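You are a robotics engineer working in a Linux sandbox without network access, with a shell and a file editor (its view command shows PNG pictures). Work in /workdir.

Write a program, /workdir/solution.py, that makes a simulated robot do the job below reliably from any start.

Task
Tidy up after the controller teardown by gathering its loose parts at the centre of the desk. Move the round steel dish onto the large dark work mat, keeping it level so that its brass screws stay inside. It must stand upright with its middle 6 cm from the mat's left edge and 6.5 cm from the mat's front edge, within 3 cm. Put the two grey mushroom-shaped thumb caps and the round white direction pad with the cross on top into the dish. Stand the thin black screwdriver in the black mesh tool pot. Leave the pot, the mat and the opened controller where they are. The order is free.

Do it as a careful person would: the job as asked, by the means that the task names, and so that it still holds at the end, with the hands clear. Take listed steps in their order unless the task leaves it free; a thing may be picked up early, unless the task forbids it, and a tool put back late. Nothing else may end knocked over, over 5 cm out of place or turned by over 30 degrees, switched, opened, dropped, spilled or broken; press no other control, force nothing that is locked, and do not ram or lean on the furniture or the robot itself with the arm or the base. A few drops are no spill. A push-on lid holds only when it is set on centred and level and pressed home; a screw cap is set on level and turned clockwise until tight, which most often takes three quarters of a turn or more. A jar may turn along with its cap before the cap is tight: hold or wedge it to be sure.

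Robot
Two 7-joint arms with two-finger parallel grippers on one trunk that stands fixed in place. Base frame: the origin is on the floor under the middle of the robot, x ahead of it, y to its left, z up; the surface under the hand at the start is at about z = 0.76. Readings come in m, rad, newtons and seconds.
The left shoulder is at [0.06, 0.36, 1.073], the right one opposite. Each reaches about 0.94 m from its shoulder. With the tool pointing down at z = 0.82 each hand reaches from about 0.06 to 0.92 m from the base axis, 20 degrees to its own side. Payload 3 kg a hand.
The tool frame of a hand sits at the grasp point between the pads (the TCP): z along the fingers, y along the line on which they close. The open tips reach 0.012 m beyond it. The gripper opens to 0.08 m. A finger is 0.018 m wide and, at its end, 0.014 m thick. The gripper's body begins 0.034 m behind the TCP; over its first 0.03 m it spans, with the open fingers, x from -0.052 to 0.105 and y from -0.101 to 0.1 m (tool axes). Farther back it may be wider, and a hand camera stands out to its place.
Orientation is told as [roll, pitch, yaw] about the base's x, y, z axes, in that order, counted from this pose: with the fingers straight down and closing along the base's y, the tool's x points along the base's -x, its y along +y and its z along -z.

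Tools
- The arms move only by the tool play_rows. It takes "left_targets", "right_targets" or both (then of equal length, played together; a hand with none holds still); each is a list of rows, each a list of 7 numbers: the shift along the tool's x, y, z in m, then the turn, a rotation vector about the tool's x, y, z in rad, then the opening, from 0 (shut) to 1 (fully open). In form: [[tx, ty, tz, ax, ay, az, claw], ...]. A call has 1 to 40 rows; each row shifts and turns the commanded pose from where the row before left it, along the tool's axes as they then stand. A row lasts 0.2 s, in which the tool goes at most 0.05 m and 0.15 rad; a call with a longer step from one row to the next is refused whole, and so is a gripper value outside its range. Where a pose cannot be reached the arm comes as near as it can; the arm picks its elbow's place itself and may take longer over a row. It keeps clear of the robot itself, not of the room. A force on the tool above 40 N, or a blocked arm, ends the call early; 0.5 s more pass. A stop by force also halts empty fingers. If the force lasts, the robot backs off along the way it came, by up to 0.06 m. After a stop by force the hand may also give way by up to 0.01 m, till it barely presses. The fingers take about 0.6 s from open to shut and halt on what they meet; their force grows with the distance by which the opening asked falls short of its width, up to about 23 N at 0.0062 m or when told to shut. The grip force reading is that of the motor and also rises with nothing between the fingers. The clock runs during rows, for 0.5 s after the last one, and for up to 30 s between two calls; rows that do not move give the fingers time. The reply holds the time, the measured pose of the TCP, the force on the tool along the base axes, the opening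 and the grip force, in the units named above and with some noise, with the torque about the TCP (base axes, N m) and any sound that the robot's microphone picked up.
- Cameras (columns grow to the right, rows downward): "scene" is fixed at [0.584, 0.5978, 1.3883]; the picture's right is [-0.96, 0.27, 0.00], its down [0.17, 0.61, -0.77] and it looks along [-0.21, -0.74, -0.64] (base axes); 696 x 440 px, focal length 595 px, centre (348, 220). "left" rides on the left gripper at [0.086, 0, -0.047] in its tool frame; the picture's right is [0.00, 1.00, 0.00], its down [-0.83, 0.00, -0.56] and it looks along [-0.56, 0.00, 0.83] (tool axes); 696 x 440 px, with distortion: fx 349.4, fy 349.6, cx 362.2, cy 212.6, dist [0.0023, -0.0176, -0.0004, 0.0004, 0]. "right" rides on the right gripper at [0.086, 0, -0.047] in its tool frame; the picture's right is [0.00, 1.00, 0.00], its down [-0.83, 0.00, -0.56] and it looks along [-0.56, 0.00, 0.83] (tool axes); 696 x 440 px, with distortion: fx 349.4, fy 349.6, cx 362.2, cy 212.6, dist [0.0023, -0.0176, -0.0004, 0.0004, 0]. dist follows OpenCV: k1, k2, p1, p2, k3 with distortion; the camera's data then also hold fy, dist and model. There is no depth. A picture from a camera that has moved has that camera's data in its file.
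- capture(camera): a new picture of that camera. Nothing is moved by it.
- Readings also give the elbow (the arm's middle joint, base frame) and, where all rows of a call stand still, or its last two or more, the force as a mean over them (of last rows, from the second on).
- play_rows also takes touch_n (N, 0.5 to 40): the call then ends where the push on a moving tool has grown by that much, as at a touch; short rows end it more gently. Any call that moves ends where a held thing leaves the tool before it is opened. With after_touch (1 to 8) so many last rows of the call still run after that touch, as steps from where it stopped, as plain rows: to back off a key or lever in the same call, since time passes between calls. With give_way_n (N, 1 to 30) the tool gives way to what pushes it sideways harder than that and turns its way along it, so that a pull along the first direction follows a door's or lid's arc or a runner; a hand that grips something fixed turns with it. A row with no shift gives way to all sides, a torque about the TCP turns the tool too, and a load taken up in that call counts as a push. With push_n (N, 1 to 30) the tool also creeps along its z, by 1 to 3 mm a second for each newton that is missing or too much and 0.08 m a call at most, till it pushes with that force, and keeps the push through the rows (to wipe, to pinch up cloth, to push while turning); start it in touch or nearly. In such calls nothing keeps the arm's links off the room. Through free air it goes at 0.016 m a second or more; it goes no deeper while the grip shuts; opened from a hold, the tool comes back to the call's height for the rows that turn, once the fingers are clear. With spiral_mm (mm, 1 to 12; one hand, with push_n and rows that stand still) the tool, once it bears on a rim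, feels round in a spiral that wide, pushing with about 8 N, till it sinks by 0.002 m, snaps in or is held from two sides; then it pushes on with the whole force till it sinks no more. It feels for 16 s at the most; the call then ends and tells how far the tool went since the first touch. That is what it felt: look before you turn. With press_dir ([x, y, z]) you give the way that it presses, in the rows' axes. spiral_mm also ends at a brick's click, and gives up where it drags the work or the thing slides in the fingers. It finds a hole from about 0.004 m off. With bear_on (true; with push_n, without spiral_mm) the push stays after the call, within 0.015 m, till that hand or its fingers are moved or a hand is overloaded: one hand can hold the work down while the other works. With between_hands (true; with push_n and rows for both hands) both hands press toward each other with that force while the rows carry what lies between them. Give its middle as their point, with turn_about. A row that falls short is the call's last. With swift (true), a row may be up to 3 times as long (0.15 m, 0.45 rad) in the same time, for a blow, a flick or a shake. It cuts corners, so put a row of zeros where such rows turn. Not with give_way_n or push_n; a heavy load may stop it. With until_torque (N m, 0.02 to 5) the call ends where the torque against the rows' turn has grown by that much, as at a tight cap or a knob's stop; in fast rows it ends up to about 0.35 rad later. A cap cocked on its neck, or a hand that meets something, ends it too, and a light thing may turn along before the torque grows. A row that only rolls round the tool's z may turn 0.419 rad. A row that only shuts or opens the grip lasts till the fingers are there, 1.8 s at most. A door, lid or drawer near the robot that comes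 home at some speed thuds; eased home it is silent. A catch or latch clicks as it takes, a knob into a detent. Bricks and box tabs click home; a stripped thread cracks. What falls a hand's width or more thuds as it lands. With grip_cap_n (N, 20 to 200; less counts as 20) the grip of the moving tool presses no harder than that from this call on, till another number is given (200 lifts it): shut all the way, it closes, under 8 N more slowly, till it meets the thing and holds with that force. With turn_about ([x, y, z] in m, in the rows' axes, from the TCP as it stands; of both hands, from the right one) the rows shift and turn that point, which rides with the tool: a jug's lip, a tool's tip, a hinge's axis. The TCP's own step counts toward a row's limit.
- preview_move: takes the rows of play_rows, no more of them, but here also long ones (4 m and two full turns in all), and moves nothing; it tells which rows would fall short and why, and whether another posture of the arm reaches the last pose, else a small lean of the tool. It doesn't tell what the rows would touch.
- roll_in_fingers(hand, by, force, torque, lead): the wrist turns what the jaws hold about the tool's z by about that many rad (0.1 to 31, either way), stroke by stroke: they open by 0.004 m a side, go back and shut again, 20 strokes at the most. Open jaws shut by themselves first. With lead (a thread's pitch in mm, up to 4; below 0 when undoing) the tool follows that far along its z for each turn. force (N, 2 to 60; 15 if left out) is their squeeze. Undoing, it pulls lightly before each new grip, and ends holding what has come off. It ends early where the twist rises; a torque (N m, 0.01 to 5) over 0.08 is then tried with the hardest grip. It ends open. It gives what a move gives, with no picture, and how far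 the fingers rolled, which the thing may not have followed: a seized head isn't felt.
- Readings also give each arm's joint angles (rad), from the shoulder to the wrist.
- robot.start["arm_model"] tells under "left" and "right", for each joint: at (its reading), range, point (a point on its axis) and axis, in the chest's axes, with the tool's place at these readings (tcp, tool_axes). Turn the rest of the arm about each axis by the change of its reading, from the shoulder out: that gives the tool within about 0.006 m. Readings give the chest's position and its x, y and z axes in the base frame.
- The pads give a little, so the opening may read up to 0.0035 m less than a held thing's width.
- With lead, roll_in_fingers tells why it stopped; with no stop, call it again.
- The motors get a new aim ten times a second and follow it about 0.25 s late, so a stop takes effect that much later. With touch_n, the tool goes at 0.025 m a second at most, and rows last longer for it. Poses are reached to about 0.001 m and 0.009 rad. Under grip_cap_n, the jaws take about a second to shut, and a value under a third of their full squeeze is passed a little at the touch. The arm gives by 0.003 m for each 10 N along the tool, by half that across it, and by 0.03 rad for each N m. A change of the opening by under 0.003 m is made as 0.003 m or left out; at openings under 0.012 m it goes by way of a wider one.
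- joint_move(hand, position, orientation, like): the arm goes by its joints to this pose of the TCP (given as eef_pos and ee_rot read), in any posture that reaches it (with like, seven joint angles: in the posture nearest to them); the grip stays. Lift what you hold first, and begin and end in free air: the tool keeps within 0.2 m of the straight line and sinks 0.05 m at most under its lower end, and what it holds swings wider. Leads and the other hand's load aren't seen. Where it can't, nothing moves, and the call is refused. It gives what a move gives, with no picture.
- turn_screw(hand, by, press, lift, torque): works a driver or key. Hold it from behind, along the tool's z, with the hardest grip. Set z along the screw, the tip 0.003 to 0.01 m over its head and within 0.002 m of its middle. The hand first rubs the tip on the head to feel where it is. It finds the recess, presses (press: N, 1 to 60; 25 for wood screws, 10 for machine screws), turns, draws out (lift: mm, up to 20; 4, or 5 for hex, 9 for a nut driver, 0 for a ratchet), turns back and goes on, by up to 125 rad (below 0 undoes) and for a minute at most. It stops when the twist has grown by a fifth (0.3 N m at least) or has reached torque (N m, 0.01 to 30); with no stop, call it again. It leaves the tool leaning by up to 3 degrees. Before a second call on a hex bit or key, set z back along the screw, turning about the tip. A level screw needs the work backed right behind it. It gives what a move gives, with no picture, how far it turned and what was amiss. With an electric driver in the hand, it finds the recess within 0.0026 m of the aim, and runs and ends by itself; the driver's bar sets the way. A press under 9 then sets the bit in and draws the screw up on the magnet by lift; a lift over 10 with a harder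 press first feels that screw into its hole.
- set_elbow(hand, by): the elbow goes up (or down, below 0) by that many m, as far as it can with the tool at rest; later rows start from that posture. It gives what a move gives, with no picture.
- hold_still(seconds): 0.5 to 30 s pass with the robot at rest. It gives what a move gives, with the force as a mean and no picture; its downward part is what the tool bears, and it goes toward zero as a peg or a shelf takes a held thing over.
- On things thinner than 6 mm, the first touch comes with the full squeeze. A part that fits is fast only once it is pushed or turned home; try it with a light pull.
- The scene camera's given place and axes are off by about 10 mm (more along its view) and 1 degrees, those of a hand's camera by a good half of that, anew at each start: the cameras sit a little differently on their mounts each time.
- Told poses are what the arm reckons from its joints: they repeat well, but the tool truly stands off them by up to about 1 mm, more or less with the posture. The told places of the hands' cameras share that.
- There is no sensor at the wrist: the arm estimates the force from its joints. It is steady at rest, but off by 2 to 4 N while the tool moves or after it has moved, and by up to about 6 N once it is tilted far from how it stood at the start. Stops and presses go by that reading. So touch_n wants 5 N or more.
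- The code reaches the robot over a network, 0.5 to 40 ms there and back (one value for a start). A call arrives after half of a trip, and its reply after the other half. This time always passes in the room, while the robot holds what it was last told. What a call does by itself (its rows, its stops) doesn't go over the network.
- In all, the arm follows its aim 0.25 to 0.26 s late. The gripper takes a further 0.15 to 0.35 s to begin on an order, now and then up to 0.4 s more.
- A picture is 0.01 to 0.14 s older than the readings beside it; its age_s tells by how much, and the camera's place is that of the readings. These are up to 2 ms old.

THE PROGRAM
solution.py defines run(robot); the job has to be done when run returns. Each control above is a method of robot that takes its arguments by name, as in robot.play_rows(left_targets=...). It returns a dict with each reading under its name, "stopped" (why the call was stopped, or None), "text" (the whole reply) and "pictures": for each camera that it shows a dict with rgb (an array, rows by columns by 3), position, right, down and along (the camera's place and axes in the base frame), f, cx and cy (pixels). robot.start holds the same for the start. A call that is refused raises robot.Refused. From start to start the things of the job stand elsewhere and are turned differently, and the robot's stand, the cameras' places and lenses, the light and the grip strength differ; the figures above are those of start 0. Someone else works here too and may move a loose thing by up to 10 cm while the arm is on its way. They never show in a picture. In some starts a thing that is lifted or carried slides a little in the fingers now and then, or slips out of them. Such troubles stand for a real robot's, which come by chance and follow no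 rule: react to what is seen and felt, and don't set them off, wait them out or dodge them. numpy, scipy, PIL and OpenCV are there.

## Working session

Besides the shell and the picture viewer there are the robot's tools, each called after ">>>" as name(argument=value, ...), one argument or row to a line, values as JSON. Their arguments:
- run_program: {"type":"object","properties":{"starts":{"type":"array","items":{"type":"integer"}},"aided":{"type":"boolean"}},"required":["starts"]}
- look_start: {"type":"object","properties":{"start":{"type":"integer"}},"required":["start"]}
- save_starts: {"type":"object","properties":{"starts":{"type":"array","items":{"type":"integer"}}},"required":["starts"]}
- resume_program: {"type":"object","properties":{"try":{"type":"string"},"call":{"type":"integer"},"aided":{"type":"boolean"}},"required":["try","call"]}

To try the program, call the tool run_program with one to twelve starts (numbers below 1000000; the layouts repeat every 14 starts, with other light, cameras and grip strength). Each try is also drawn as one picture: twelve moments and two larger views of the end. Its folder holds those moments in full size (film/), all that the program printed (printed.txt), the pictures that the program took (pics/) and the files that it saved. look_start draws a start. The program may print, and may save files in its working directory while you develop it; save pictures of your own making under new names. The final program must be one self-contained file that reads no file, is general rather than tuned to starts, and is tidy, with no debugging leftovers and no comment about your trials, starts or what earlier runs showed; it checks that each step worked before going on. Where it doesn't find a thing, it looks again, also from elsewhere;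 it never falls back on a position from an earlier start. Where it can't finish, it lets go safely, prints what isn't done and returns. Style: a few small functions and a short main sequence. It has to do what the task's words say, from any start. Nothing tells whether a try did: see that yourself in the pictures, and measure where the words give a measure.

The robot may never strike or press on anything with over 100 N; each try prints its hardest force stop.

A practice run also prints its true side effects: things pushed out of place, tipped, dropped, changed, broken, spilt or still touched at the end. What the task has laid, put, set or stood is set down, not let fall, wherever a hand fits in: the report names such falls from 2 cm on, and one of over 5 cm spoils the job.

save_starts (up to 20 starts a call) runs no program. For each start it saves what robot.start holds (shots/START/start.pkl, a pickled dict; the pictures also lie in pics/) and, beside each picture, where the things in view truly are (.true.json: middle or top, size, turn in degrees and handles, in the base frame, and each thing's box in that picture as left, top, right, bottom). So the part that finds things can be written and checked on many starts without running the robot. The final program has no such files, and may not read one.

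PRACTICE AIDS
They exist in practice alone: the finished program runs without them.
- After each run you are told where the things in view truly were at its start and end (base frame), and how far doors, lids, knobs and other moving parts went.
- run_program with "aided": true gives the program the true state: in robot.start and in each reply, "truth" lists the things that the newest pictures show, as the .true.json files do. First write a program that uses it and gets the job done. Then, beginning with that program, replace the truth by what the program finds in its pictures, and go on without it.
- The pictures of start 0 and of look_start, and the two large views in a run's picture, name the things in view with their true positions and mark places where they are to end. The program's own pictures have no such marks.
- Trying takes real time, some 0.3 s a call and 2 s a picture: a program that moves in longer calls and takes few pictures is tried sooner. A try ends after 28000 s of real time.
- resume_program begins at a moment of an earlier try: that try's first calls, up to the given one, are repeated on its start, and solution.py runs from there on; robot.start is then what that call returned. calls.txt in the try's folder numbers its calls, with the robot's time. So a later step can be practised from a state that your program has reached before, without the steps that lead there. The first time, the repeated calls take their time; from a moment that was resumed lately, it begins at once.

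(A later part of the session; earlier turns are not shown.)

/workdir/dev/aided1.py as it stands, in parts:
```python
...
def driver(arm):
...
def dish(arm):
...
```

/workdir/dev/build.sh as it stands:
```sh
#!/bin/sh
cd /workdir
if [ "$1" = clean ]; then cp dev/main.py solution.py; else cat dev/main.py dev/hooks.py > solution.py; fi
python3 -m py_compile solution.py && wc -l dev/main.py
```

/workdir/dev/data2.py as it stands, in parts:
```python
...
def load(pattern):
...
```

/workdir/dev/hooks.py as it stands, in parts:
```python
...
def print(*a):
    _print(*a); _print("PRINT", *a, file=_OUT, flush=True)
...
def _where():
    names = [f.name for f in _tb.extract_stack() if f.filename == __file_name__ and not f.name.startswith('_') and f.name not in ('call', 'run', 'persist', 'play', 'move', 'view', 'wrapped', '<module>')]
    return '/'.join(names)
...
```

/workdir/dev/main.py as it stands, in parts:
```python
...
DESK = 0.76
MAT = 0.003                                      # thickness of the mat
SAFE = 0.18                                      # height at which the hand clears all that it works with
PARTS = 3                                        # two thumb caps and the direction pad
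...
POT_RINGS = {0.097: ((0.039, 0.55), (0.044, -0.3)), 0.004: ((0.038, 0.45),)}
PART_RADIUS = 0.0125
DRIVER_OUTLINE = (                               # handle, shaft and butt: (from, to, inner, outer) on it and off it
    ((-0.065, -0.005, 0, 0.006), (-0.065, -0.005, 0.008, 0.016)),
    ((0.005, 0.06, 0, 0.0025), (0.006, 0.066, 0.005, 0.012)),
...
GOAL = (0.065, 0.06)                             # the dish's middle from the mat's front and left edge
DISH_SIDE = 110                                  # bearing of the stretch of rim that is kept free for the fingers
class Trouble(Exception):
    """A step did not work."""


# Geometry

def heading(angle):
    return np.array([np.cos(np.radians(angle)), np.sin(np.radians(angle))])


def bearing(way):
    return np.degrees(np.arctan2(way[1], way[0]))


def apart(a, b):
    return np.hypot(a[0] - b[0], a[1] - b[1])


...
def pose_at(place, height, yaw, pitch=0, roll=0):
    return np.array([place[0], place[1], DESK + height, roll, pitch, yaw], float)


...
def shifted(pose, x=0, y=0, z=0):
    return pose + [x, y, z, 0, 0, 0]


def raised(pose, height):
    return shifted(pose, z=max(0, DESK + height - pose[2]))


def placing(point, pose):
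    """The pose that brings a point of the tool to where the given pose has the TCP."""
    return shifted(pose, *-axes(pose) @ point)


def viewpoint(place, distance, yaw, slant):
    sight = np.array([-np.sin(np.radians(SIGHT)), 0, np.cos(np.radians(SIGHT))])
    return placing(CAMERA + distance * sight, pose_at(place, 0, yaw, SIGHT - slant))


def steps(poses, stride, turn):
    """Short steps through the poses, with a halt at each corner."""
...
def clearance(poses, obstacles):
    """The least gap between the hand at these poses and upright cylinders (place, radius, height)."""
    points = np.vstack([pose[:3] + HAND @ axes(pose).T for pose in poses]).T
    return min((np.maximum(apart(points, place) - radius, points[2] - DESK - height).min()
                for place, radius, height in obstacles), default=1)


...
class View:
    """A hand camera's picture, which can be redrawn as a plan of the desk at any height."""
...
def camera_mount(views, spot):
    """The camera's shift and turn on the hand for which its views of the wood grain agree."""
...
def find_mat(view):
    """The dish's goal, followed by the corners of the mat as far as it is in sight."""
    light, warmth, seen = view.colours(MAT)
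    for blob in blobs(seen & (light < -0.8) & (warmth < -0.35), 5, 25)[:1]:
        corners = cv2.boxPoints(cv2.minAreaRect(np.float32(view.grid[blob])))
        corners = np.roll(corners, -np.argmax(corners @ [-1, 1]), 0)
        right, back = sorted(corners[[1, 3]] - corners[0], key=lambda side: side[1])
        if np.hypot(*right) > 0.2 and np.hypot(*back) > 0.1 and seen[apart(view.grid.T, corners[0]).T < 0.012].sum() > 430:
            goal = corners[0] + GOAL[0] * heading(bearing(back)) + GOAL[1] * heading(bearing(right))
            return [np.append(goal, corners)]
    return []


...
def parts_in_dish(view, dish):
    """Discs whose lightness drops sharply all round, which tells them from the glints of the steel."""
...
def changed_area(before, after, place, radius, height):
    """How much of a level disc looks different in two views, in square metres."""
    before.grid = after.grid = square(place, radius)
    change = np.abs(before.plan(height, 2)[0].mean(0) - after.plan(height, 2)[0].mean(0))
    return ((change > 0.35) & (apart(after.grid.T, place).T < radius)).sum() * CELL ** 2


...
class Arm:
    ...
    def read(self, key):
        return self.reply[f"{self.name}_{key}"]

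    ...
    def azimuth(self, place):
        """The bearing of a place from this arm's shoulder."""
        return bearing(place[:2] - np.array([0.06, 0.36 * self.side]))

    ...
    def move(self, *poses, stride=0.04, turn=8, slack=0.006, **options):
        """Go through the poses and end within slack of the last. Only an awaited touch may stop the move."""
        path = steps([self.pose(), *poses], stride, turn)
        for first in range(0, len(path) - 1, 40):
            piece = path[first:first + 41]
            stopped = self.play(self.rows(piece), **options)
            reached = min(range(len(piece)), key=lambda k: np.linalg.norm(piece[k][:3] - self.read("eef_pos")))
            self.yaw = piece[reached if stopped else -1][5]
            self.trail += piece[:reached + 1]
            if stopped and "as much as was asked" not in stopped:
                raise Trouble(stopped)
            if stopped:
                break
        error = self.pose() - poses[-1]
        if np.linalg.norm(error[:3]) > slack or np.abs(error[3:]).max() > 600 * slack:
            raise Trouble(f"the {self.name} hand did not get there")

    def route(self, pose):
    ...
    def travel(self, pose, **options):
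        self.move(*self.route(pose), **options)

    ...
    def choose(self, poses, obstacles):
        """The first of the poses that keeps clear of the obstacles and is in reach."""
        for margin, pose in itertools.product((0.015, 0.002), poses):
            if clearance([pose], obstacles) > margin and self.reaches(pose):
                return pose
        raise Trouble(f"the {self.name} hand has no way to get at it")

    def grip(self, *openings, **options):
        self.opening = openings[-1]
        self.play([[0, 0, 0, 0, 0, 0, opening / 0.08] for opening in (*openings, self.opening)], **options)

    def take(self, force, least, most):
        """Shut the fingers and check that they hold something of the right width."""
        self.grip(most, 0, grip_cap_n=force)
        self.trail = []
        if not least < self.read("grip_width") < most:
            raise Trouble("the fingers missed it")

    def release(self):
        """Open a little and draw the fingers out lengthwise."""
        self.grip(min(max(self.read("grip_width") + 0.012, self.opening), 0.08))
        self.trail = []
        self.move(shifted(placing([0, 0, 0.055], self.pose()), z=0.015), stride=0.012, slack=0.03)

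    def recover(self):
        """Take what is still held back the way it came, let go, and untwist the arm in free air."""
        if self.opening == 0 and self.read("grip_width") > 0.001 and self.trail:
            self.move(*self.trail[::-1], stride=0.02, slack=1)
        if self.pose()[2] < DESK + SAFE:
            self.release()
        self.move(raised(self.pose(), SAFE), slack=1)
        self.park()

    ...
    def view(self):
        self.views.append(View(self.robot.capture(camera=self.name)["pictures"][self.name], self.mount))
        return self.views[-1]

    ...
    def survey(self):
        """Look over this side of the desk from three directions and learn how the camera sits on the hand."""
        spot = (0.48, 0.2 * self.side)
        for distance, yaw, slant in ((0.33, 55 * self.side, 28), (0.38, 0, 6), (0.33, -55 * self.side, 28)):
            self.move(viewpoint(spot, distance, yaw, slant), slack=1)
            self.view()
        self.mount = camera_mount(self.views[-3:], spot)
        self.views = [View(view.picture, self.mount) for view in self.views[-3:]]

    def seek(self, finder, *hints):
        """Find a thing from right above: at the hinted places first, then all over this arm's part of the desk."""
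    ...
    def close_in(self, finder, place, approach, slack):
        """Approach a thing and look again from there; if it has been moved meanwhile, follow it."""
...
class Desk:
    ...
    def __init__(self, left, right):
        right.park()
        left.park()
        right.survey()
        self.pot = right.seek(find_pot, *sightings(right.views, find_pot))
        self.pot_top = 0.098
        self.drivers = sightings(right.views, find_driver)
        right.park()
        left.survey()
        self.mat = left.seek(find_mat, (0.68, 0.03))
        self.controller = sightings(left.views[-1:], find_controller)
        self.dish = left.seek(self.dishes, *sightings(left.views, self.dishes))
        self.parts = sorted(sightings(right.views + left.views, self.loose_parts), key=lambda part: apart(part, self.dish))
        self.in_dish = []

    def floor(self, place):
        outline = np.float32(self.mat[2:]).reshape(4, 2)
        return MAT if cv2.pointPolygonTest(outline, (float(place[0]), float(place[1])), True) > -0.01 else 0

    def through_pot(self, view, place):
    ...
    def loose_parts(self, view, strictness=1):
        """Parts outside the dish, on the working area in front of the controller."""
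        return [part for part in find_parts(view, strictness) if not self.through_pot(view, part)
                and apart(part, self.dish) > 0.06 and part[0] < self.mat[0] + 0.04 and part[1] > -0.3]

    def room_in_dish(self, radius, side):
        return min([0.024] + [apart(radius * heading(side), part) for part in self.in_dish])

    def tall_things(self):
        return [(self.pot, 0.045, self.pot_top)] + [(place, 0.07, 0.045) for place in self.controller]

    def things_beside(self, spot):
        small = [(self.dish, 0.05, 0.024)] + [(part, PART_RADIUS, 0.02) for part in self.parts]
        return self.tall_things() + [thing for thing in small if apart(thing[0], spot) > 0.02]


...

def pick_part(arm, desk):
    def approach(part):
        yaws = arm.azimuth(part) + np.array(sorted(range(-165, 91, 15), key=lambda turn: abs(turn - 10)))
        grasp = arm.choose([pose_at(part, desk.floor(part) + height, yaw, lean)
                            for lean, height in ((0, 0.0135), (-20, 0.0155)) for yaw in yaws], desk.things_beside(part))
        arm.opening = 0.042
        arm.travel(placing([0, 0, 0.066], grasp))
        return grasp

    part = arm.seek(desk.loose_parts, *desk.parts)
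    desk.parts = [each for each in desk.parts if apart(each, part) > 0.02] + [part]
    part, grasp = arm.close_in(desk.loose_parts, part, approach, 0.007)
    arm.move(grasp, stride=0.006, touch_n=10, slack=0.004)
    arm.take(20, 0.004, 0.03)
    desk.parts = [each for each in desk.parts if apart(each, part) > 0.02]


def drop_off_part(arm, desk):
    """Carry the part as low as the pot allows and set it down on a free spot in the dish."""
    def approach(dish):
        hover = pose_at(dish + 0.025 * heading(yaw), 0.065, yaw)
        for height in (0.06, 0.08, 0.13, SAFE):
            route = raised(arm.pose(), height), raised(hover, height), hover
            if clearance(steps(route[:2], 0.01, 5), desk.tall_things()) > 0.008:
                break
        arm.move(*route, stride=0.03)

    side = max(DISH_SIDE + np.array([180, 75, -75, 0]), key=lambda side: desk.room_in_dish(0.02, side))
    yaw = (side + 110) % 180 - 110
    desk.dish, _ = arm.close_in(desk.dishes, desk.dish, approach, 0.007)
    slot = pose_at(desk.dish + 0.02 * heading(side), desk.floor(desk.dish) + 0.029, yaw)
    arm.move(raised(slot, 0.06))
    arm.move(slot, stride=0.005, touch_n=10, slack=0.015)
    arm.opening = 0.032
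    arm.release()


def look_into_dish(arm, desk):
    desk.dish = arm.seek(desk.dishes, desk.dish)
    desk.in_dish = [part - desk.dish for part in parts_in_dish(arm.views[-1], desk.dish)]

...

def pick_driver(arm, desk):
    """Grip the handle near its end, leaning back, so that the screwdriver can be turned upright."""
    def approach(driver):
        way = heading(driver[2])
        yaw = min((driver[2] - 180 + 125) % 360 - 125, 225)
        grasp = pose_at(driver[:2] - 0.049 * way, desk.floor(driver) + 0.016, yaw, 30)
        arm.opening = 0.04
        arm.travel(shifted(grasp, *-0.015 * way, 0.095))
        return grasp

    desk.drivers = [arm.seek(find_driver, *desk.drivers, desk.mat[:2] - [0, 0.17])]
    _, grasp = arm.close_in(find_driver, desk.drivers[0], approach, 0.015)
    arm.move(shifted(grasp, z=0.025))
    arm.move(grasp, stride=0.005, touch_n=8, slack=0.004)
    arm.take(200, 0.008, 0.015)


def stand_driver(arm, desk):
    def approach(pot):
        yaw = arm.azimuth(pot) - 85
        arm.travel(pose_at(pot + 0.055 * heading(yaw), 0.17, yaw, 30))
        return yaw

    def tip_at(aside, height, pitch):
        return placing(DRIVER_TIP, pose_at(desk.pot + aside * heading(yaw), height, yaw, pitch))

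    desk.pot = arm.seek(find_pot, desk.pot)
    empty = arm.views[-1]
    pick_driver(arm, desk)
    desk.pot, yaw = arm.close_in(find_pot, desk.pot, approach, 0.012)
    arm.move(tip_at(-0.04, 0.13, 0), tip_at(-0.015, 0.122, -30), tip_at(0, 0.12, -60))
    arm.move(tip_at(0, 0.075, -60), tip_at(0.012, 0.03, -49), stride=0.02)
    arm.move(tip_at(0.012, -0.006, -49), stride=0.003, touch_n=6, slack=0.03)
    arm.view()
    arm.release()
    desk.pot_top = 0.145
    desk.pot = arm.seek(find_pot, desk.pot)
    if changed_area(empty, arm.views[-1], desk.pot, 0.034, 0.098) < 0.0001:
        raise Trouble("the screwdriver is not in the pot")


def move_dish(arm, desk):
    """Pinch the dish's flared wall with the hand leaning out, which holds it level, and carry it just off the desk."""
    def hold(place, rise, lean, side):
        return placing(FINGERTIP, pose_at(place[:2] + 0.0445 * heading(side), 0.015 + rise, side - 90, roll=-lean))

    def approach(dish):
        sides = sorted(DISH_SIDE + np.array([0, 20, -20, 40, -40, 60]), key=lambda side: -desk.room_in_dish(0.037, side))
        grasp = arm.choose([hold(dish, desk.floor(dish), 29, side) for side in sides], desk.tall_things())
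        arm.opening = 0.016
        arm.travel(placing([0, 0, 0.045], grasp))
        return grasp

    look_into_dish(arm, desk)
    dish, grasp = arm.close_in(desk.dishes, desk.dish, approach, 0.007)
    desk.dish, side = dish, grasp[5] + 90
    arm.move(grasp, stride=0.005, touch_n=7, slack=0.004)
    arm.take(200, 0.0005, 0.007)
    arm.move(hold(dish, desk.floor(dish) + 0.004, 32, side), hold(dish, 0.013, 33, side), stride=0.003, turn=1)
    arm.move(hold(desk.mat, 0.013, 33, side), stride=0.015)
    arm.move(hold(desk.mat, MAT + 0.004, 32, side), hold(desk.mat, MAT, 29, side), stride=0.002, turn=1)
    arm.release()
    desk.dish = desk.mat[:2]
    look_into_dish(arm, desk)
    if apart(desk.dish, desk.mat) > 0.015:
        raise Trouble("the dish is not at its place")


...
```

```bash
cd /workdir && cat dev/summ2.py; python3 - <<'E'
import json,glob
f=sorted(glob.glob('shots/0/pics/*.true.json'))
print(f)
for t in json.load(open(f[0])) if isinstance(json.load(open(f[0])),list) else json.load(open(f[0])).values():
    print(t)
E
```

```text
import sys,glob,re,numpy as np
for pat in sys.argv[1:]:
  for f in sorted(glob.glob(f'/workdir/runs/{pat}/out.txt')):
    ev=[]; last={}; ctx=''; held={}; w=None; pos={}
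    for line in open(f):
        m=re.match(r'(\d+) ([\d.]+) ([lr]) (\S+) .* w ([\d.]+) F',line)
        if m:
            n,ctx,w=m[1],m[4],float(m[5])
            if 'stopped' in line and 'as much as' not in line: ev.append(f"#{n} {ctx[-30:]} STOP "+line[line.index('stopped'):][:130].strip())
            if 'as much as' in line and 'stand_driver' not in ctx: ev.append(f"#{n} {ctx[-30:]} touch")
            if 'out of reach' in line: ev.append(f"#{n} {ctx[-30:]} short")
            if 'release' in ctx: held={}
        m=re.match(r'\s+T (\w+) (\[.*?\]) yaw (\S+) tilt (\S+) in tool (.*)',line)
        if m and m[5]!='None':
            k,c,t=m[1],np.array(eval(m[2])),np.array(m[5].strip('[] ').split(),float)
            if np.linalg.norm(t)<0.06 and ('drop_off' in ctx or 'stand_driver' in ctx or (k=='dish' and 'move_dish' in ctx)) and 'release' not in ctx and 'seek' not in ctx:
                if k in held and np.linalg.norm(t-held[k])>0.0025: ev.append(f"#{n} slide {k} {((t-held[k])*1000).round()}")
                held[k]=t
            elif k in pos and np.linalg.norm(c-pos[k])>0.02 and 'move_dish' not in ctx or (k not in pos and np.linalg.norm(t)>0.06 and 'move_dish' not in ctx and k!='pot'): ev.append(f"#{n} {ctx[-30:]} moved {k} {c} tilt {m[4]}")
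            pos[k]=c
        if line.startswith('PRINT') and not re.match('PRINT (in dish|changed)',line): ev.append(line[6:80].strip())
        if 'Traceback' in line or 'REFUSED' in line: ev.append(line[:150])
    print(f.split('/')[-2],' | '.join(ev))
['shots/0/pics/000_left.true.json', 'shots/0/pics/000_right.true.json', 'shots/0/pics/000_scene.true.json']
0.0
[{'name': 'screw dish', 'centre': [0.541, -0.027, 0.772], 'size': [0.1, 0.098, 0.024], 'yaw': -68.0, 'tilt': 0, 'foot_top_z': [0.76, 0.784], 'box': [164, 63, 261, 157]}, {'name': 'black work mat', 'top': [0.693, -0.01, 0.763], 'size': [0.14, 0.124], 'yaw': -90.0}, {'name': 'black precision screwdriver', 'centre': [0.697, -0.187, 0.769], 'size': [0.012, 0.012, 0.132], 'yaw': 161.0, 'tilt': 90, 'foot_top_z': [0.761, 0.777], 'box': [66, 206, 178, 238]}, {'name': 'tool pot', 'centre': [0.552, -0.385, 0.809], 'size': [0.08, 0.08, 0.098], 'yaw': 171.0, 'tilt': 0, 'foot_top_z': [0.76, 0.858]}, {'name': 'white direction pad', 'centre': [0.476, 0.188, 0.764], 'size': [0.025, 0.025, 0.008], 'yaw': 113.0, 'tilt': 0, 'foot_top_z': [0.76, 0.768], 'box': [404, 26, 430, 55]}, {'name': 'used thumb cap', 'centre': [0.429, 0.116, 0.77], 'size': [0.025, 0.025, 0.02], 'yaw': 39.0, 'tilt': 0, 'foot_top_z': [0.76, 0.78], 'box': [332, -28, 358, 2]}, {'name': 'used thumb cap', 'centre': [0.453, -0.134, 0.77], 'size': [0.025, 0.025, 0.02], 'yaw': 62.0, 'tilt': 0, 'foot_top_z': [0.76, 0.78], 'box': [70, 5, 108, 35]}, {'name': 'red battery lead', 'centre': [0.764, -0.138, 0.794], 'corners': [[0.777, -0.148, 0.798], [0.755, -0.13, 0.78], [0.755, -0.134, 0.791], [0.777, -0.148, 0.798]], 'top_z': 0.801, 'box': [166, 263, 178, 284]}, {'name': 'grey-faced rumble motor', 'centre': [0.739, -0.132, 0.772], 'size': [0.024, 0.024, 0.02], 'yaw': -86.0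, 'tilt': 37, 'foot_top_z': [0.757, 0.787], 'box': [165, 241, 187, 258]}, {'name': 'repair card', 'centre': [0.66, 0.33, 0.76], 'size': [0.127, 0.076, 0.0], 'yaw': -86.0, 'tilt': 0, 'foot_top_z': [0.76, 0.76], 'box': [464, 165, 572, 222]}, {'name': 'foam swab', 'centre': [0.712, -0.325, 0.763], 'size': [0.115, 0.011, 0.006], 'yaw': -8.0, 'tilt': 0, 'foot_top_z': [0.76, 0.766], 'box': [22, 196, 58, 263]}, {'name': 'pouch battery', 'centre': [0.747, -0.105, 0.773], 'size': [0.052, 0.022, 0.005], 'yaw': -62.0, 'tilt': 48, 'foot_top_z': [0.763, 0.783], 'box': [176, 247, 217, 263]}, {'name': 'right trigger', 'centre': [0.813, -0.177, 0.8], 'handles': [[0.822, -0.179, 0.806]], 'moves': 'turns', 'axis': [0.29, 0.96, 0.0], 'pivot': [0.808, -0.174, 0.799], 'now': -0.0, 'shut_open': [0.0, 18.0], 'box': [144, 291, 161, 309]}, {'name': 'green thumbstick board', 'centre': [0.69, -0.445, 0.772], 'size': [0.06, 0.04, 0.021], 'yaw': -85.0, 'tilt': 0, 'foot_top_z': [0.762, 0.783]}, {'name': 'opened game controller', 'centre': [0.791, -0.122, 0.792], 'size': [0.147, 0.08, 0.025], 'yaw': -107.0, 'tilt': 0, 'foot_top_z': [0.78, 0.805], 'box': [136, 258, 243, 313]}, {'name': 'silicone heat mat', 'centre': [0.688, -0.438, 0.761], 'size': [0.12, 0.1, 0.002], 'yaw': -88.0, 'tilt': 0, 'foot_top_z': [0.76, 0.762], 'box': [-10, 207, 14, 245]}]
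```

```bash
cd /workdir && cat solution.py; cat runs/014_start37/printed.txt | tail -40; grep -n "pick_part" runs/011_start37/out.txt | head -40
```

```text
import numpy as np
def run(robot):
    def P(rows, **k): return robot.play_rows(left_targets=rows, **k)
    r = robot.start
    def cap(): return min((t for t in r['truth'] if 'thumb cap' in t['name']), key=lambda t: np.hypot(*np.subtract(t['centre'], r['left_eef_pos'])[:2]))
    for w in (0.026, 0.023, 0.020, 0.017, 0.014, 0.011):
        r = P([[0] * 6 + [w / 0.08]] * 3, grip_cap_n=20)
        a = (r['left_grip_width'], r['left_gripper_force'], r['left_force'][2], bool(r['stopped']), cap()['centre'], cap()['size'])
        robot.capture(camera='left')
        r = P([[0, 0, -0.005, 0, 0, 0, w / 0.08]] * 3)
        b = (r['left_grip_width'], r['left_gripper_force'], cap()['centre'], cap()['tilt'])
        r = P([[0, 0, 0.005, 0, 0, 0, w / 0.08]] * 3)
        r = P([[0] * 6 + [0.034 / 0.08]] * 2)
        print(w, a, 'lifted', b)
0.026 (0.0262, 0.0, 0.4, False, [0.371, -0.025, 0.77], [0.025, 0.025, 0.02]) lifted (0.0262, 0.0, [0.371, -0.025, 0.77], 0)
0.023 (0.0231, 0.8, 0.4, False, [0.371, -0.026, 0.77], [0.025, 0.025, 0.02]) lifted (0.0233, 0.1, [0.37, -0.026, 0.785], 0)
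0.02 (0.0198, 0.7, 0.9, False, [0.37, -0.026, 0.77], [0.025, 0.025, 0.02]) lifted (0.0198, 0.2, [0.37, -0.026, 0.77], 0)
0.017 (0.0167, 0.0, 2.9, False, [0.369, -0.028, 0.767], [0.025, 0.025, 0.02]) lifted (0.0169, 0.1, [0.37, -0.027, 0.78], 12)
0.014 (0.0251, 0.1, -1.7, True, [0.372, -0.024, 0.77], [0.025, 0.025, 0.02]) lifted (0.0143, 0.5, [0.371, -0.028, 0.778], 13)
0.011 (0.0112, 3.7, 0.8, False, [0.368, -0.031, 0.773], [0.025, 0.025, 0.02]) lifted (0.0112, 3.2, [0.369, -0.031, 0.788], 7)
57:26 44.9 l gather_parts/pick_part/seek/look_at/travel [ 0.519 -0.035  0.959] [ 0.  9. -0.] w 0.0801 F [-1.  2. -1.] q567 [-0.1  1.1  0.8]  
58:27 capture 11 gather_parts/pick_part/seek/look_at
60:29 47.7 l gather_parts/pick_part/close_in/approach/travel [ 0.513 -0.033  0.839] [  0.  -0. -26.] w 0.042 F [-1.  0.  1.] q567 [-0.4  0.7  0.5]  
61:30 capture 12 gather_parts/pick_part/close_in
63:31 50.9 l gather_parts/pick_part [ 0.512 -0.032  0.773] [  0.  -0. -26.] w 0.042 F [ 1.  0. -0.] q567 [-0.5  0.6  0.6]  
64:32 53.2 l gather_parts/pick_part/take/grip [ 0.512 -0.032  0.773] [  0.  -0. -26.] w 0.0101 F [1. 1. 0.] q567 [-0.5  0.6  0.6]  
80:41 68.2 l gather_parts/pick_part/seek/look_at/travel [ 0.4   -0.029  0.958] [ 0. 16. -1.] w 0.0321 F [-0.  2. -0.] q567 [0.  1.  0.8]  
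81:42 capture 15 gather_parts/pick_part/seek/look_at
83:44 71.3 l gather_parts/pick_part/close_in/approach/travel [ 0.37  -0.026  0.84 ] [ -0.   0. -36.] w 0.042 F [-0.  0.  0.] q567 [-0.6  0.5  0.7]  
84:45 capture 16 gather_parts/pick_part/close_in
86:46 74.5 l gather_parts/pick_part [ 0.371 -0.026  0.774] [ -0.   0. -36.] w 0.042 F [1. 1. 0.] q567 [-0.7  0.4  0.8]  
87:47 76.2 l gather_parts/pick_part/take/grip [ 0.371 -0.026  0.775] [  0.   0. -36.] w 0.0092 F [-0.  0.  1.] q567 [-0.7  0.4  0.8] stopped in row 2 (left hand): the force on the tool passed its limit at 40 N (the readings are from after the stop); the commanded pose is now the measured one 
103:56 90.7 l gather_parts/pick_part/seek/look_at/travel [ 0.412 -0.157  0.957] [ 0. 16.  0.] w 0.0321 F [-1.  1. -1.] q567 [-0.2  1.2  1.1]  
104:57 capture 19 gather_parts/pick_part/seek/look_at
106:59 94.1 l gather_parts/pick_part/close_in/approach/travel [ 0.374 -0.152  0.84 ] [ -0.   0. -43.] w 0.042 F [-1. -0.  0.] q567 [-0.7  0.8  0.7]  
107:60 capture 20 gather_parts/pick_part/close_in
109:61 97.3 l gather_parts/pick_part [ 0.375 -0.151  0.774] [  0.   0. -43.] w 0.042 F [-0.  1.  0.] q567 [-0.8  0.7  0.8]  
110:62 99.4 l gather_parts/pick_part/take/grip [ 0.375 -0.151  0.774] [  0.  -0. -43.] w 0.0231 F [-0.  1.  1.] q567 [-0.8  0.7  0.8]  
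```

View /workdir/dev/g.png

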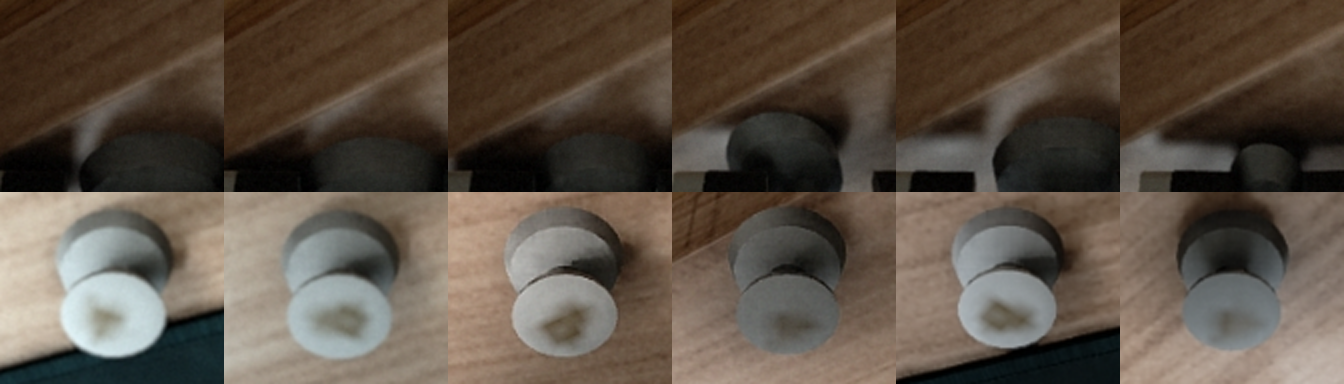

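```bash
cd /workdir && cat > solution.py <<'E'
import numpy as np
def run(robot):
    def P(rows, **k): return robot.play_rows(left_targets=rows, **k)
    r = robot.start
    def cap(): return min((t for t in r['truth'] if 'thumb cap' in t['name']), key=lambda t: np.hypot(*np.subtract(t['centre'], r['left_eef_pos'])[:2]))
    o = 0.042 / 0.08
    for z in (0.785, 0.785, 0.783, 0.783, 0.781, 0.781, 0.779, 0.779):
        r = P([[0, 0, (r['left_eef_pos'][2] - z) / 3, 0, 0, 0, o]] * 3)
        r = P([[0] * 6 + [0.03 / 0.08], [0] * 7, [0] * 7], grip_cap_n=20)
        a = (r['left_eef_pos'][2], r['left_grip_width'], r['left_gripper_force'], r['left_force'][2], bool(r['stopped']), cap()['centre'], cap()['tilt'])
        robot.capture(camera='left')
        r = P([[0, 0, -0.007, 0, 0, 0, 0]] * 3)
        b = (r['left_grip_width'], r['left_gripper_force'], cap()['centre'], cap()['tilt'])
        r = P([[0, 0, 0.007, 0, 0, 0, 0]] * 3)
        r = P([[0] * 6 + [o]] * 2)
        print(z, a, 'lifted', b, 'after', cap()['centre'], cap()['tilt'])
E
```

```text
(no output)
```

>>> resume_program(
  try="011_start37",
  call=46,
  aided=true,
)

```text
start 37: the program ran to its end; ended at 131 s after 48 calls; force stops 2, the hardest at 40 N; side effects: thumb cap is still touched; picture: runs/015_start37/film.png
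truly, at the start (base frame, m): screw dish middle [0.524, 0.196, 0.772], turned -178.0 degrees; black work mat top [0.693, -0.01, 0.763], turned -90.0 degrees; black precision screwdriver middle [0.697, -0.187, 0.769], turned 161.0 degrees; tool pot middle [0.543, -0.345, 0.809], turned 44.0 degrees; white direction pad middle [0.375, -0.151, 0.764], turned 127.0 degrees; used thumb cap middle [0.371, -0.025, 0.77], turned -161.0 degrees; used thumb cap middle [0.512, -0.032, 0.77], turned -72.0 degrees; repair card middle [0.66, 0.33, 0.76], turned -86.0 degrees; foam swab middle [0.712, -0.325, 0.763], turned -8.0 degrees; green thumbstick board middle [0.69, -0.445, 0.772], turned -85.0 degrees; red battery lead middle [0.764, -0.138, 0.794]; white cell pack middle [0.771, 0.252, 0.765], turned -87.0 degrees; silicone heat mat middle [0.688, -0.438, 0.761], turned -88.0 degrees; right trigger middle [0.813, -0.177, 0.8], turned to -0.0 degrees (shut 0.0, open 18.0); soldering station switch middle [0.815, -0.515, 0.833], slid to 0.0 (shut 0.0, open 0.01); grey-faced rumble motor middle [0.739, -0.132, 0.772], turned -86.0 degrees
truly, at the end (base frame, m): screw dish middle [0.524, 0.196, 0.772], turned -178.0 degrees; black work mat top [0.693, -0.01, 0.763], turned -90.0 degrees; black precision screwdriver middle [0.697, -0.187, 0.769], turned 161.0 degrees; tool pot middle [0.543, -0.345, 0.809], turned 44.0 degrees; white direction pad middle [0.375, -0.151, 0.764], turned 127.0 degrees; used thumb cap middle [0.37, -0.027, 0.77], turned -144.0 degrees; used thumb cap middle [0.53, 0.179, 0.785], turned -115.0 degrees; grey-faced rumble motor middle [0.739, -0.132, 0.772], turned -86.0 degrees; pouch battery middle [0.747, -0.105, 0.773], turned -62.0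 degrees; work mat middle [0.753, -0.103, 0.761], turned -90.0 degrees; silver-faced rumble motor middle [0.761, -0.082, 0.772], turned -94.0 degrees; blue pry tool middle [0.791, 0.02, 0.764], turned -83.0 degrees; opened game controller middle [0.791, -0.122, 0.792], turned -107.0 degrees; green thumbstick board middle [0.69, -0.445, 0.772], turned -85.0 degrees
truly, parts that move: right trigger turns from 0 (shut) to 18 (open) degrees: -0 at the start, -0 to -0 on the way, -0 at the end; soldering station switch slides from 0 (shut) to 10 (open) mm: 0 at the start, 0 to 0 on the way, 0 at the end
0.785 (0.7853, 0.0073, 21.7, 1.1, False, [0.371, -0.025, 0.773], 13) lifted (0.0073, 21.9, [0.371, -0.024, 0.793], 13) after [0.373, -0.021, 0.77] 0
0.785 (0.7855, 0.0075, 21.3, 1.1, False, [0.369, -0.027, 0.772], 10) lifted (0.0075, 21.7, [0.369, -0.027, 0.792], 10) after [0.367, -0.029, 0.77] 0
0.783 (0.7837, 0.0075, 24.2, -0.7, False, [0.37, -0.026, 0.771], 3) lifted (0.0075, 24.6, [0.371, -0.026, 0.792], 3) after [0.37, -0.027, 0.77] 0
0.783 (0.783, 0.0075, 24.1, -0.6, False, [0.37, -0.027, 0.771], 6) lifted (0.0075, 23.3, [0.37, -0.026, 0.792], 6) after [0.369, -0.028, 0.77] 0
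0.781 (0.7812, 0.0075, 22.1, 1.4, False, [0.371, -0.029, 0.77], 1) lifted (0.0075, 22.0, [0.371, -0.029, 0.791], 1) after [0.371, -0.029, 0.77] 0
0.781 (0.7805, 0.0075, 20.8, 0.4, False, [0.372, -0.027, 0.771], 5) lifted (0.0075, 20.6, [0.372, -0.027, 0.792], 5) after [0.372, -0.026, 0.77] 0
0.779 (0.779, 0.0079, 22.9, 0.9, False, [0.37, -0.028, 0.77], 1) lifted (0.0079, 22.8, [0.371, -0.028, 0.791], 0) after [0.37, -0.029, 0.77] 0
0.779 (0.7793, 0.0079, 24.7, -1.0, True, [0.372, -0.027, 0.771], 1) lifted (0.0077, 24.5, [0.372, -0.027, 0.792], 2) after [0.37, -0.028, 0.771] 9
```

```bash
cd /workdir && cat > solution.py <<'E'
import numpy as np
from scipy.spatial.transform import Rotation
def run(robot):
    def P(rows, **k): return robot.play_rows(left_targets=rows, **k)
    r = robot.start
    def pad(): return [t for t in r['truth'] if 'direction pad' in t['name']][0]
    o = 0.042 / 0.08
    rng = np.random.default_rng(0)
    for name, z, prof in (('now', .7735, (.03, 0, 0)), ('high', .7755, (.03, 0, 0)), ('low', .7728, (.03, 0, 0)), ('staged', .7735, (.032, .028, .025, .022, 0, 0))):
        out = []
        for k in range(10):
            A = Rotation.from_euler('xyz', r['left_ee_rot']).as_matrix() @ np.diag([-1., 1, -1])
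            t = np.r_[pad()['centre'][:2] + rng.uniform(-.003, .003, 2), z]
            d = A.T @ (t - r['left_eef_pos'])
            r = P([[*(d / 2), 0, 0, 0, o]] * 2)
            r = P([[0] * 6 + [w / 0.08] for w in prof], grip_cap_n=20)
            out.append((round(r['left_grip_width'] * 1000, 1), round(r['left_gripper_force']), round(r['left_force'][2]), 'STOP' if r['stopped'] else '', pad()['tilt']))
            r = P([[0] * 6 + [o]] * 2)
        print(name, out)
E
```

```text
(no output)
```

>>> resume_program(
  try="011_start37",
  call=61,
  aided=true,
)

```text
start 37: the program ran to its end; ended at 264 s after 120 calls; force stops 2, the hardest at 40 N; side effects: none; picture: runs/016_start37/film.png
truly, at the start (base frame, m): screw dish middle [0.524, 0.196, 0.772], turned -178.0 degrees; black work mat top [0.693, -0.01, 0.763], turned -90.0 degrees; black precision screwdriver middle [0.697, -0.187, 0.769], turned 161.0 degrees; tool pot middle [0.543, -0.345, 0.809], turned 44.0 degrees; white direction pad middle [0.375, -0.151, 0.764], turned 127.0 degrees; used thumb cap middle [0.371, -0.025, 0.77], turned -161.0 degrees; used thumb cap middle [0.512, -0.032, 0.77], turned -72.0 degrees; repair card middle [0.66, 0.33, 0.76], turned -86.0 degrees; foam swab middle [0.712, -0.325, 0.763], turned -8.0 degrees; green thumbstick board middle [0.69, -0.445, 0.772], turned -85.0 degrees; red battery lead middle [0.764, -0.138, 0.794]; white cell pack middle [0.771, 0.252, 0.765], turned -87.0 degrees; silicone heat mat middle [0.688, -0.438, 0.761], turned -88.0 degrees; right trigger middle [0.813, -0.177, 0.8], turned to -0.0 degrees (shut 0.0, open 18.0); soldering station switch middle [0.815, -0.515, 0.833], slid to 0.0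 (shut 0.0, open 0.01); grey-faced rumble motor middle [0.739, -0.132, 0.772], turned -86.0 degrees
truly, at the end (base frame, m): screw dish middle [0.524, 0.196, 0.772], turned -178.0 degrees; black work mat top [0.693, -0.01, 0.763], turned -90.0 degrees; black precision screwdriver middle [0.697, -0.187, 0.769], turned 161.0 degrees; tool pot middle [0.543, -0.345, 0.809], turned 44.0 degrees; white direction pad middle [0.371, -0.153, 0.764], turned 137.0 degrees; used thumb cap middle [0.502, 0.195, 0.784], turned -111.0 degrees; used thumb cap middle [0.529, 0.18, 0.784], turned -115.0 degrees; grey-faced rumble motor middle [0.739, -0.132, 0.772], turned -86.0 degrees; pouch battery middle [0.747, -0.105, 0.773], turned -62.0 degrees; work mat middle [0.753, -0.103, 0.761], turned -90.0 degrees; silver-faced rumble motor middle [0.761, -0.082, 0.772], turned -94.0 degrees; foam swab middle [0.712, -0.325, 0.763], turned -8.0 degrees; opened game controller middle [0.791, -0.122, 0.792], turned -107.0 degrees; silicone heat mat middle [0.688, -0.438, 0.761], turned -88.0 degrees; green thumbstick board middle [0.69, -0.445, 0.772], turned -85.0 degrees; right trigger middle [0.813, -0.177, 0.8], turned to -0.0 degrees (shut 0.0, open 18.0)
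truly, parts that move: right trigger turns from 0 (shut) to 18 (open) degrees: -0 at the start, -0 to -0 on the way, -0 at the end; soldering station switch slides from 0 (shut) to 10 (open) mm: 0 at the start, 0 to 0 on the way, 0 at the end
now [(23.1, 17, 0, '', 0), (23.1, 20, 1, '', 0), (23.1, 20, 1, '', 0), (22.9, 20, 1, '', 0), (22.9, 20, 1, '', 0), (22.9, 20, 2, 'STOP', 0), (22.7, 20, 0, '', 0), (22.7, 21, 2, '', 0), (22.7, 21, 1, '', 0), (24.2, 18, 1, '', 0)]
high [(22.7, 20, 0, '', 0), (22.7, 20, 0, '', 0), (22.7, 21, 0, '', 0), (22.7, 19, 0, '', 0), (22.7, 20, 1, '', 0), (22.7, 21, 0, '', 0), (22.7, 21, 0, '', 0), (22.7, 21, 1, '', 0), (22.7, 20, 2, '', 0), (22.7, 21, 1, '', 0)]
low [(24.2, 18, 1, '', 0), (22.7, 21, 3, '', 0), (24.2, 19, 0, '', 0), (24.2, 20, 0, '', 0), (24.2, 19, 0, '', 0), (24.2, 18, 0, '', 0), (24.4, 18, -1, '', 0), (24.2, 18, 0, '', 0), (24.2, 18, 0, '', 0), (24.2, 19, 2, '', 0)]
staged [(22.7, 20, 2, '', 0), (22.7, 20, 3, '', 0), (22.7, 19, -1, '', 0), (22.7, 20, -1, '', 0), (22.7, 21, 2, '', 1), (22.7, 21, 0, '', 0), (24.4, 18, 0, '', 0), (22.7, 20, 0, '', 0), (22.7, 20, -1, '', 0), (24.4, 18, -1, '', 0)]
```

```bash
cd /workdir && cp dev/main.py dev/main_v1.py && python3 - <<'E'
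s = open('dev/main.py').read()
def rep(a, b, n=1):
    global s
    assert s.count(a) == n, (s.count(a), a)
    s = s.replace(a, b)

rep('''MAT = 0.003                                      # thickness of the mat
''', '''MAT, MAT_WIDTH = 0.003, 0.3                      # the mat's thickness and width
''')
rep('''    """A step did not work."""

''', '''    """A step did not work."""


def check(condition, trouble):
    if not condition:
        raise Trouble(trouble)

''')
rep('''    """The dish's goal, followed by the corners of the mat as far as it is in sight."""''',
    '''    """The dish's goal, measured from the mat's front left corner, and the bearing of the mat's far side."""''')
rep('''            goal = corners[0] + GOAL[0] * heading(bearing(back)) + GOAL[1] * heading(bearing(right))
            return [np.append(goal, corners)]
''', '''            turn = bearing(back)
            return [np.append(corners[0] + GOAL[0] * heading(turn) + GOAL[1] * heading(turn - 90), turn)]
''')
rep('''            if stopped and "as much as was asked" not in stopped:
                raise Trouble(stopped)
            if stopped:
                break
        error = self.pose() - poses[-1]
        if np.linalg.norm(error[:3]) > slack or np.abs(error[3:]).max() > 600 * slack:
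            raise Trouble(f"the {self.name} hand did not get there")
''', '''            if stopped:
                check("as much as was asked" in stopped, stopped)
                break
        error = self.pose() - poses[-1]
        check(np.linalg.norm(error[:3]) < slack and np.abs(error[3:]).max() < 600 * slack, "the hand did not get there")
''')
rep('''        """Shut the fingers and check that they hold something of the right width."""
        self.grip(most, 0, grip_cap_n=force)
        self.trail = []
        if not least < self.read("grip_width") < most:
            raise Trouble("the fingers missed it")
''', '''        """Shut the fingers and tell whether they hold something of the right width."""
        self.grip(most, 0, grip_cap_n=force)
        self.trail = []
        return least < self.read("grip_width") < most
''')
rep('''        if self.opening == 0 and self.read("grip_width") > 0.001 and self.trail:
''', '''        self.grip(self.opening)
        if self.opening == 0 and self.read("grip_width") > 0.001 and self.trail:
''')
rep('''        """Look over this side of the desk from three directions and learn how the camera sits on the hand."""
        spot = (0.48, 0.2 * self.side)
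        for distance, yaw, slant in ((0.33, 55 * self.side, 28), (0.38, 0, 6), (0.33, -55 * self.side, 28)):
            self.move(viewpoint(spot, distance, yaw, slant), slack=1)
            self.view()
        self.mount = camera_mount(self.views[-3:], spot)
        self.views = [View(view.picture, self.mount) for view in self.views[-3:]]
''', '''        """Look over this side of the desk from four places and learn how the camera sits on the hand."""
        for y, yaw, slant in ((0.2, 55, 28), (0.35, 0, 6), (0.05, 0, 6), (0.2, -55, 28)):
            self.move(viewpoint((0.48, y * self.side), 0.33, yaw * self.side, slant), slack=1)
            self.view()
        self.mount = camera_mount(self.views, (0.48, 0.2 * self.side))
        self.views = [View(view.picture, self.mount) for view in self.views]
''')
rep('''        self.in_dish = []

    def floor(self, place):
        outline = np.float32(self.mat[2:]).reshape(4, 2)
        return MAT if cv2.pointPolygonTest(outline, (float(place[0]), float(place[1])), True) > -0.01 else 0
''', '''        self.in_dish, self.picked = [], 0

    def on_mat(self, place):
        """How far a place lies behind the mat's front edge and to the right of its left edge."""
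        return GOAL + np.array([heading(self.mat[2]), heading(self.mat[2] - 90)]) @ (place[:2] - self.mat[:2])

    def floor(self, *places):
        """The height of the mat if it lies under or just beside one of the places, else that of the desk."""
        return MAT * any(back > -0.01 and -0.01 < right < MAT_WIDTH + 0.01 for back, right in map(self.on_mat, places))
''')
rep('''and part[0] < self.mat[0] + 0.04 and part[1] > -0.3]''', '''and self.on_mat(part)[0] < 0.105 and part[1] > -0.3]''')
a, b = s.index('def pick_part('), s.index('def stand_driver(')
s = s[:a] + '''def pick_part(arm, desk):
    """Grip a standing cap by its head and anything flatter near the desk, and return the height of the grip."""
    def approach(part):
        yaws = arm.azimuth(part) + np.array(sorted(range(-165, 91, 15), key=lambda turn: abs(turn - 10)))
        grasps = [pose_at(part, height + desk.floor(*part + np.outer([-0.028, 0.028], heading(yaw + 90))), yaw, lean)
                  for lean, height in ((0, 0.014), (-20, 0.0155)) for yaw in yaws]
        grasp = arm.choose(sorted(grasps, key=lambda pose: pose[2]), desk.things_beside(part))
        arm.opening = 0.042
        arm.travel(placing([0, 0, 0.066], grasp))
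        return grasp

    part = arm.seek(desk.loose_parts, *desk.parts)
    desk.parts = [each for each in desk.parts if apart(each, part) > 0.02] + [part]
    part, grasp = arm.close_in(desk.loose_parts, part, approach, 0.007)
    for pose in (raised(grasp, desk.floor(part) + 0.0225), grasp):
        arm.move(pose, stride=0.006, touch_n=10, slack=0.004)
        if arm.take(20, 0.004, 0.03):
            desk.parts, desk.picked = [each for each in desk.parts if apart(each, part) > 0.02], desk.picked + 1
            return pose[2] - DESK - desk.floor(part)
        arm.grip(0.042)
    raise Trouble("the fingers missed the part")


def drop_off_part(arm, desk, grip):
    """Carry the part as low as the pot allows and set it down on a free spot in the dish."""
    def approach(dish):
        hover = pose_at(dish + 0.025 * heading(yaw), grip + 0.05, yaw)
        for height in (grip + 0.045, 0.08, 0.13, SAFE):
            route = raised(arm.pose(), height), raised(hover, height), hover
            if clearance(steps(route[:2], 0.01, 5), desk.tall_things()) > 0.008:
                break
        arm.move(*route, stride=0.03)

    side = max(DISH_SIDE + np.array([180, 75, -75, 0]), key=lambda side: desk.room_in_dish(0.02, side))
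    yaw = (side + 110) % 180 - 110
    desk.dish, _ = arm.close_in(desk.dishes, desk.dish, approach, 0.012)
    slot = pose_at(desk.dish + 0.02 * heading(side), desk.floor(desk.dish) + SCREWS + grip, yaw)
    arm.move(shifted(slot, z=0.03))
    arm.move(slot, stride=0.005, touch_n=10, slack=0.015)
    arm.opening = 0.032
    arm.release()


def look_into_dish(arm, desk):
    desk.dish = arm.seek(desk.dishes, desk.dish)
    desk.in_dish = [part - desk.dish for part in parts_in_dish(arm.views[-1], desk.dish)[:desk.picked]]


def gather_parts(arm, desk):
    look_into_dish(arm, desk)
    while (count := len(desk.in_dish)) < PARTS:
        drop_off_part(arm, desk, pick_part(arm, desk))
        look_into_dish(arm, desk)
        check(len(desk.in_dish) > count, "the part is not in the dish")


def pick_driver(arm, desk):
    """Grip the handle near its end, with the hand leaning back if there is room, and return whether it leans."""
    def approach(driver):
        way, yaw = heading(driver[2]), min((driver[2] - 55) % 360 - 125, 225)
        handle = driver[:2] - 0.049 * way
        leans = (30, 0) if desk.on_mat(handle - 0.165 * way)[0] < 0.02 else (0,)
        grasps = [pose_at(handle, desk.floor(handle) + 0.014 + lean / 15000, yaw, lean) for lean in leans]
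        grasp = arm.choose(grasps, desk.things_beside(handle))
        arm.opening = 0.04
        arm.travel(shifted(grasp, *-0.015 * way, 0.095))
        return grasp

    desk.drivers = [arm.seek(find_driver, *desk.drivers, desk.mat[:2] - [0, 0.17])]
    _, grasp = arm.close_in(find_driver, desk.drivers[0], approach, 0.015)
    arm.move(shifted(grasp, z=0.025))
    arm.move(grasp, stride=0.005, touch_n=8, slack=0.004)
    check(arm.take(200, 0.008, 0.015), "the fingers missed the screwdriver")
    return grasp[4] > 0


def lay_driver_down(arm, desk):
    """Set the screwdriver down in the open, turned so that the leaning hand can get at it."""
    spots = np.array([(x, y) for x in (0.42, 0.34) for y in (-0.15, -0.07, 0.01, -0.23, 0.09)])
    pose = arm.choose([pose_at(spot, 0.014, arm.azimuth(spot) - 105) for spot in spots],
                      [(desk.pot, 0.08, 1), (desk.dish, 0.06, 1)])
    arm.travel(shifted(pose, z=0.025))
    arm.move(pose, stride=0.005, touch_n=8, slack=0.01)
    arm.opening = 0.04
    arm.release()
    desk.drivers = [pose[:2] - 0.049 * heading(pose[5])]


''' + s[b:]
rep('''    pick_driver(arm, desk)
    desk.pot, yaw''', '''    if not pick_driver(arm, desk):
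        lay_driver_down(arm, desk)
        check(pick_driver(arm, desk), "there is no room to take the screwdriver up")
    desk.pot, yaw''')
rep('''    arm.view()
    arm.release()
    desk.pot_top''', '''    arm.release()
    desk.pot_top''')
rep('''    if changed_area(empty, arm.views[-1], desk.pot, 0.034, 0.098) < 0.0001:
        raise Trouble("the screwdriver is not in the pot")
''', '''    check(changed_area(empty, arm.views[-1], desk.pot, 0.034, 0.098) > 0.0001, "the screwdriver is not in the pot")
''')
rep('''    arm.take(200, 0.0005, 0.007)
''', '''    check(arm.take(200, 0.0005, 0.007), "the fingers missed the rim")
''')
rep('''    if apart(desk.dish, desk.mat) > 0.015:
        raise Trouble("the dish is not at its place")
''', '''    check(apart(desk.dish, desk.mat) < 0.015, "the dish is not at its place")
''')
rep('''PART_RADIUS = 0.0125
''', '''PART_RADIUS = 0.0125
SCREWS = 0.015                                   # how high the screws lie in the dish
''')
open('dev/main.py', 'w').write(s)
E
sed -i "s/f.name not in ('call'/f.name not in ('check', 'call'/" dev/hooks.py; dev/build.sh; grep -n "driver" runs/011_start37/out.txt | head -20
```

```text
680 dev/main.py
16:      find_driver [] score [0.43 0.29 0.26 0.24] err 
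17:      find_driver [array([ 0.69 , -0.182, 72.   ])] score [0.77 0.31 0.28 0.23] err [-6.8  4.9]
18:      find_driver [] score [0.23 0.22 0.22 0.21] err 
19:      find_driver [array([ 0.691, -0.183, 72.   ])] score [0.85 0.54 0.36 0.35] err [-6.   4.2]
126:72 118.4 r stand_driver/seek/look_at/travel [ 0.54  -0.346  0.958] [-0.  7. -0.] w 0.0801 F [-1.  0. -2.] q567 [-0.   0.9  0. ]  
127:73 capture 23 stand_driver/seek/look_at
129:74 120.8 r stand_driver/pick_driver/seek/look_at/travel [ 0.647 -0.181  0.956] [ 0. -4.  0.] w 0.0801 F [-2.  1. -0.] q567 [-0.2  0.8  0.4]  
130:75 capture 24 stand_driver/pick_driver/seek/look_at
131:      find_driver [array([ 0.7  , -0.182, 72.   ])] score [0.87 0.35 0.33 0.33] err [3.  5.2]
132:76 127.0 r stand_driver/pick_driver/close_in/approach/travel [ 0.68  -0.243  0.873] [   0.   30. -108.] w 0.04 F [ 0.  3. -1.] q567 [0.7 0.5 1.4]  
133:77 capture 25 stand_driver/pick_driver/close_in
134:      find_driver [array([ 0.698, -0.182, 72.   ]), array([  0.754,  -0.146, 160.   ]), array([  0.74 ,  -0.242, 356.   ])] score [0.71 0.39 0.34 0.28] err [1.  5.2]
135:78 128.6 r stand_driver/pick_driver [ 0.685 -0.229  0.805] [   0.   30. -108.] w 0.04 F [ 2.  2. -1.] q567 [0.8 0.4 1.3]  
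136:79 130.3 r stand_driver/pick_driver [ 0.685 -0.229  0.779] [  -0.   30. -108.] w 0.04 F [ 0.  2. -0.] q567 [0.8 0.4 1.3]  
137:80 131.8 r stand_driver/pick_driver/take/grip [ 0.685 -0.228  0.778] [  -0.   30. -108.] w 0.0112 F [1. 2. 0.] q567 [0.8 0.4 1.3]  
138:81 135.9 r stand_driver/close_in/approach/travel [ 0.549 -0.4    0.931] [  0.  30. -83.] w 0.0112 F [ 0.  0. -1.] q567 [0.6 1.  0.8]  
139:        T driver [0.544, -0.358, 0.922] yaw -175.0 tilt 89 in tool [ 0.032 -0.     0.029]
140:82 capture 26 stand_driver/close_in
142:83 141.0 r stand_driver [ 0.541 -0.336  0.995] [ -1. -60. -83.] w 0.0112 F [ 1.  1. -4.] q567 [0.2 0.9 1.5]  
143:        T driver [0.542, -0.346, 0.952] yaw 120.0 tilt 1 in tool [ 0.032 -0.     0.03 ]
```

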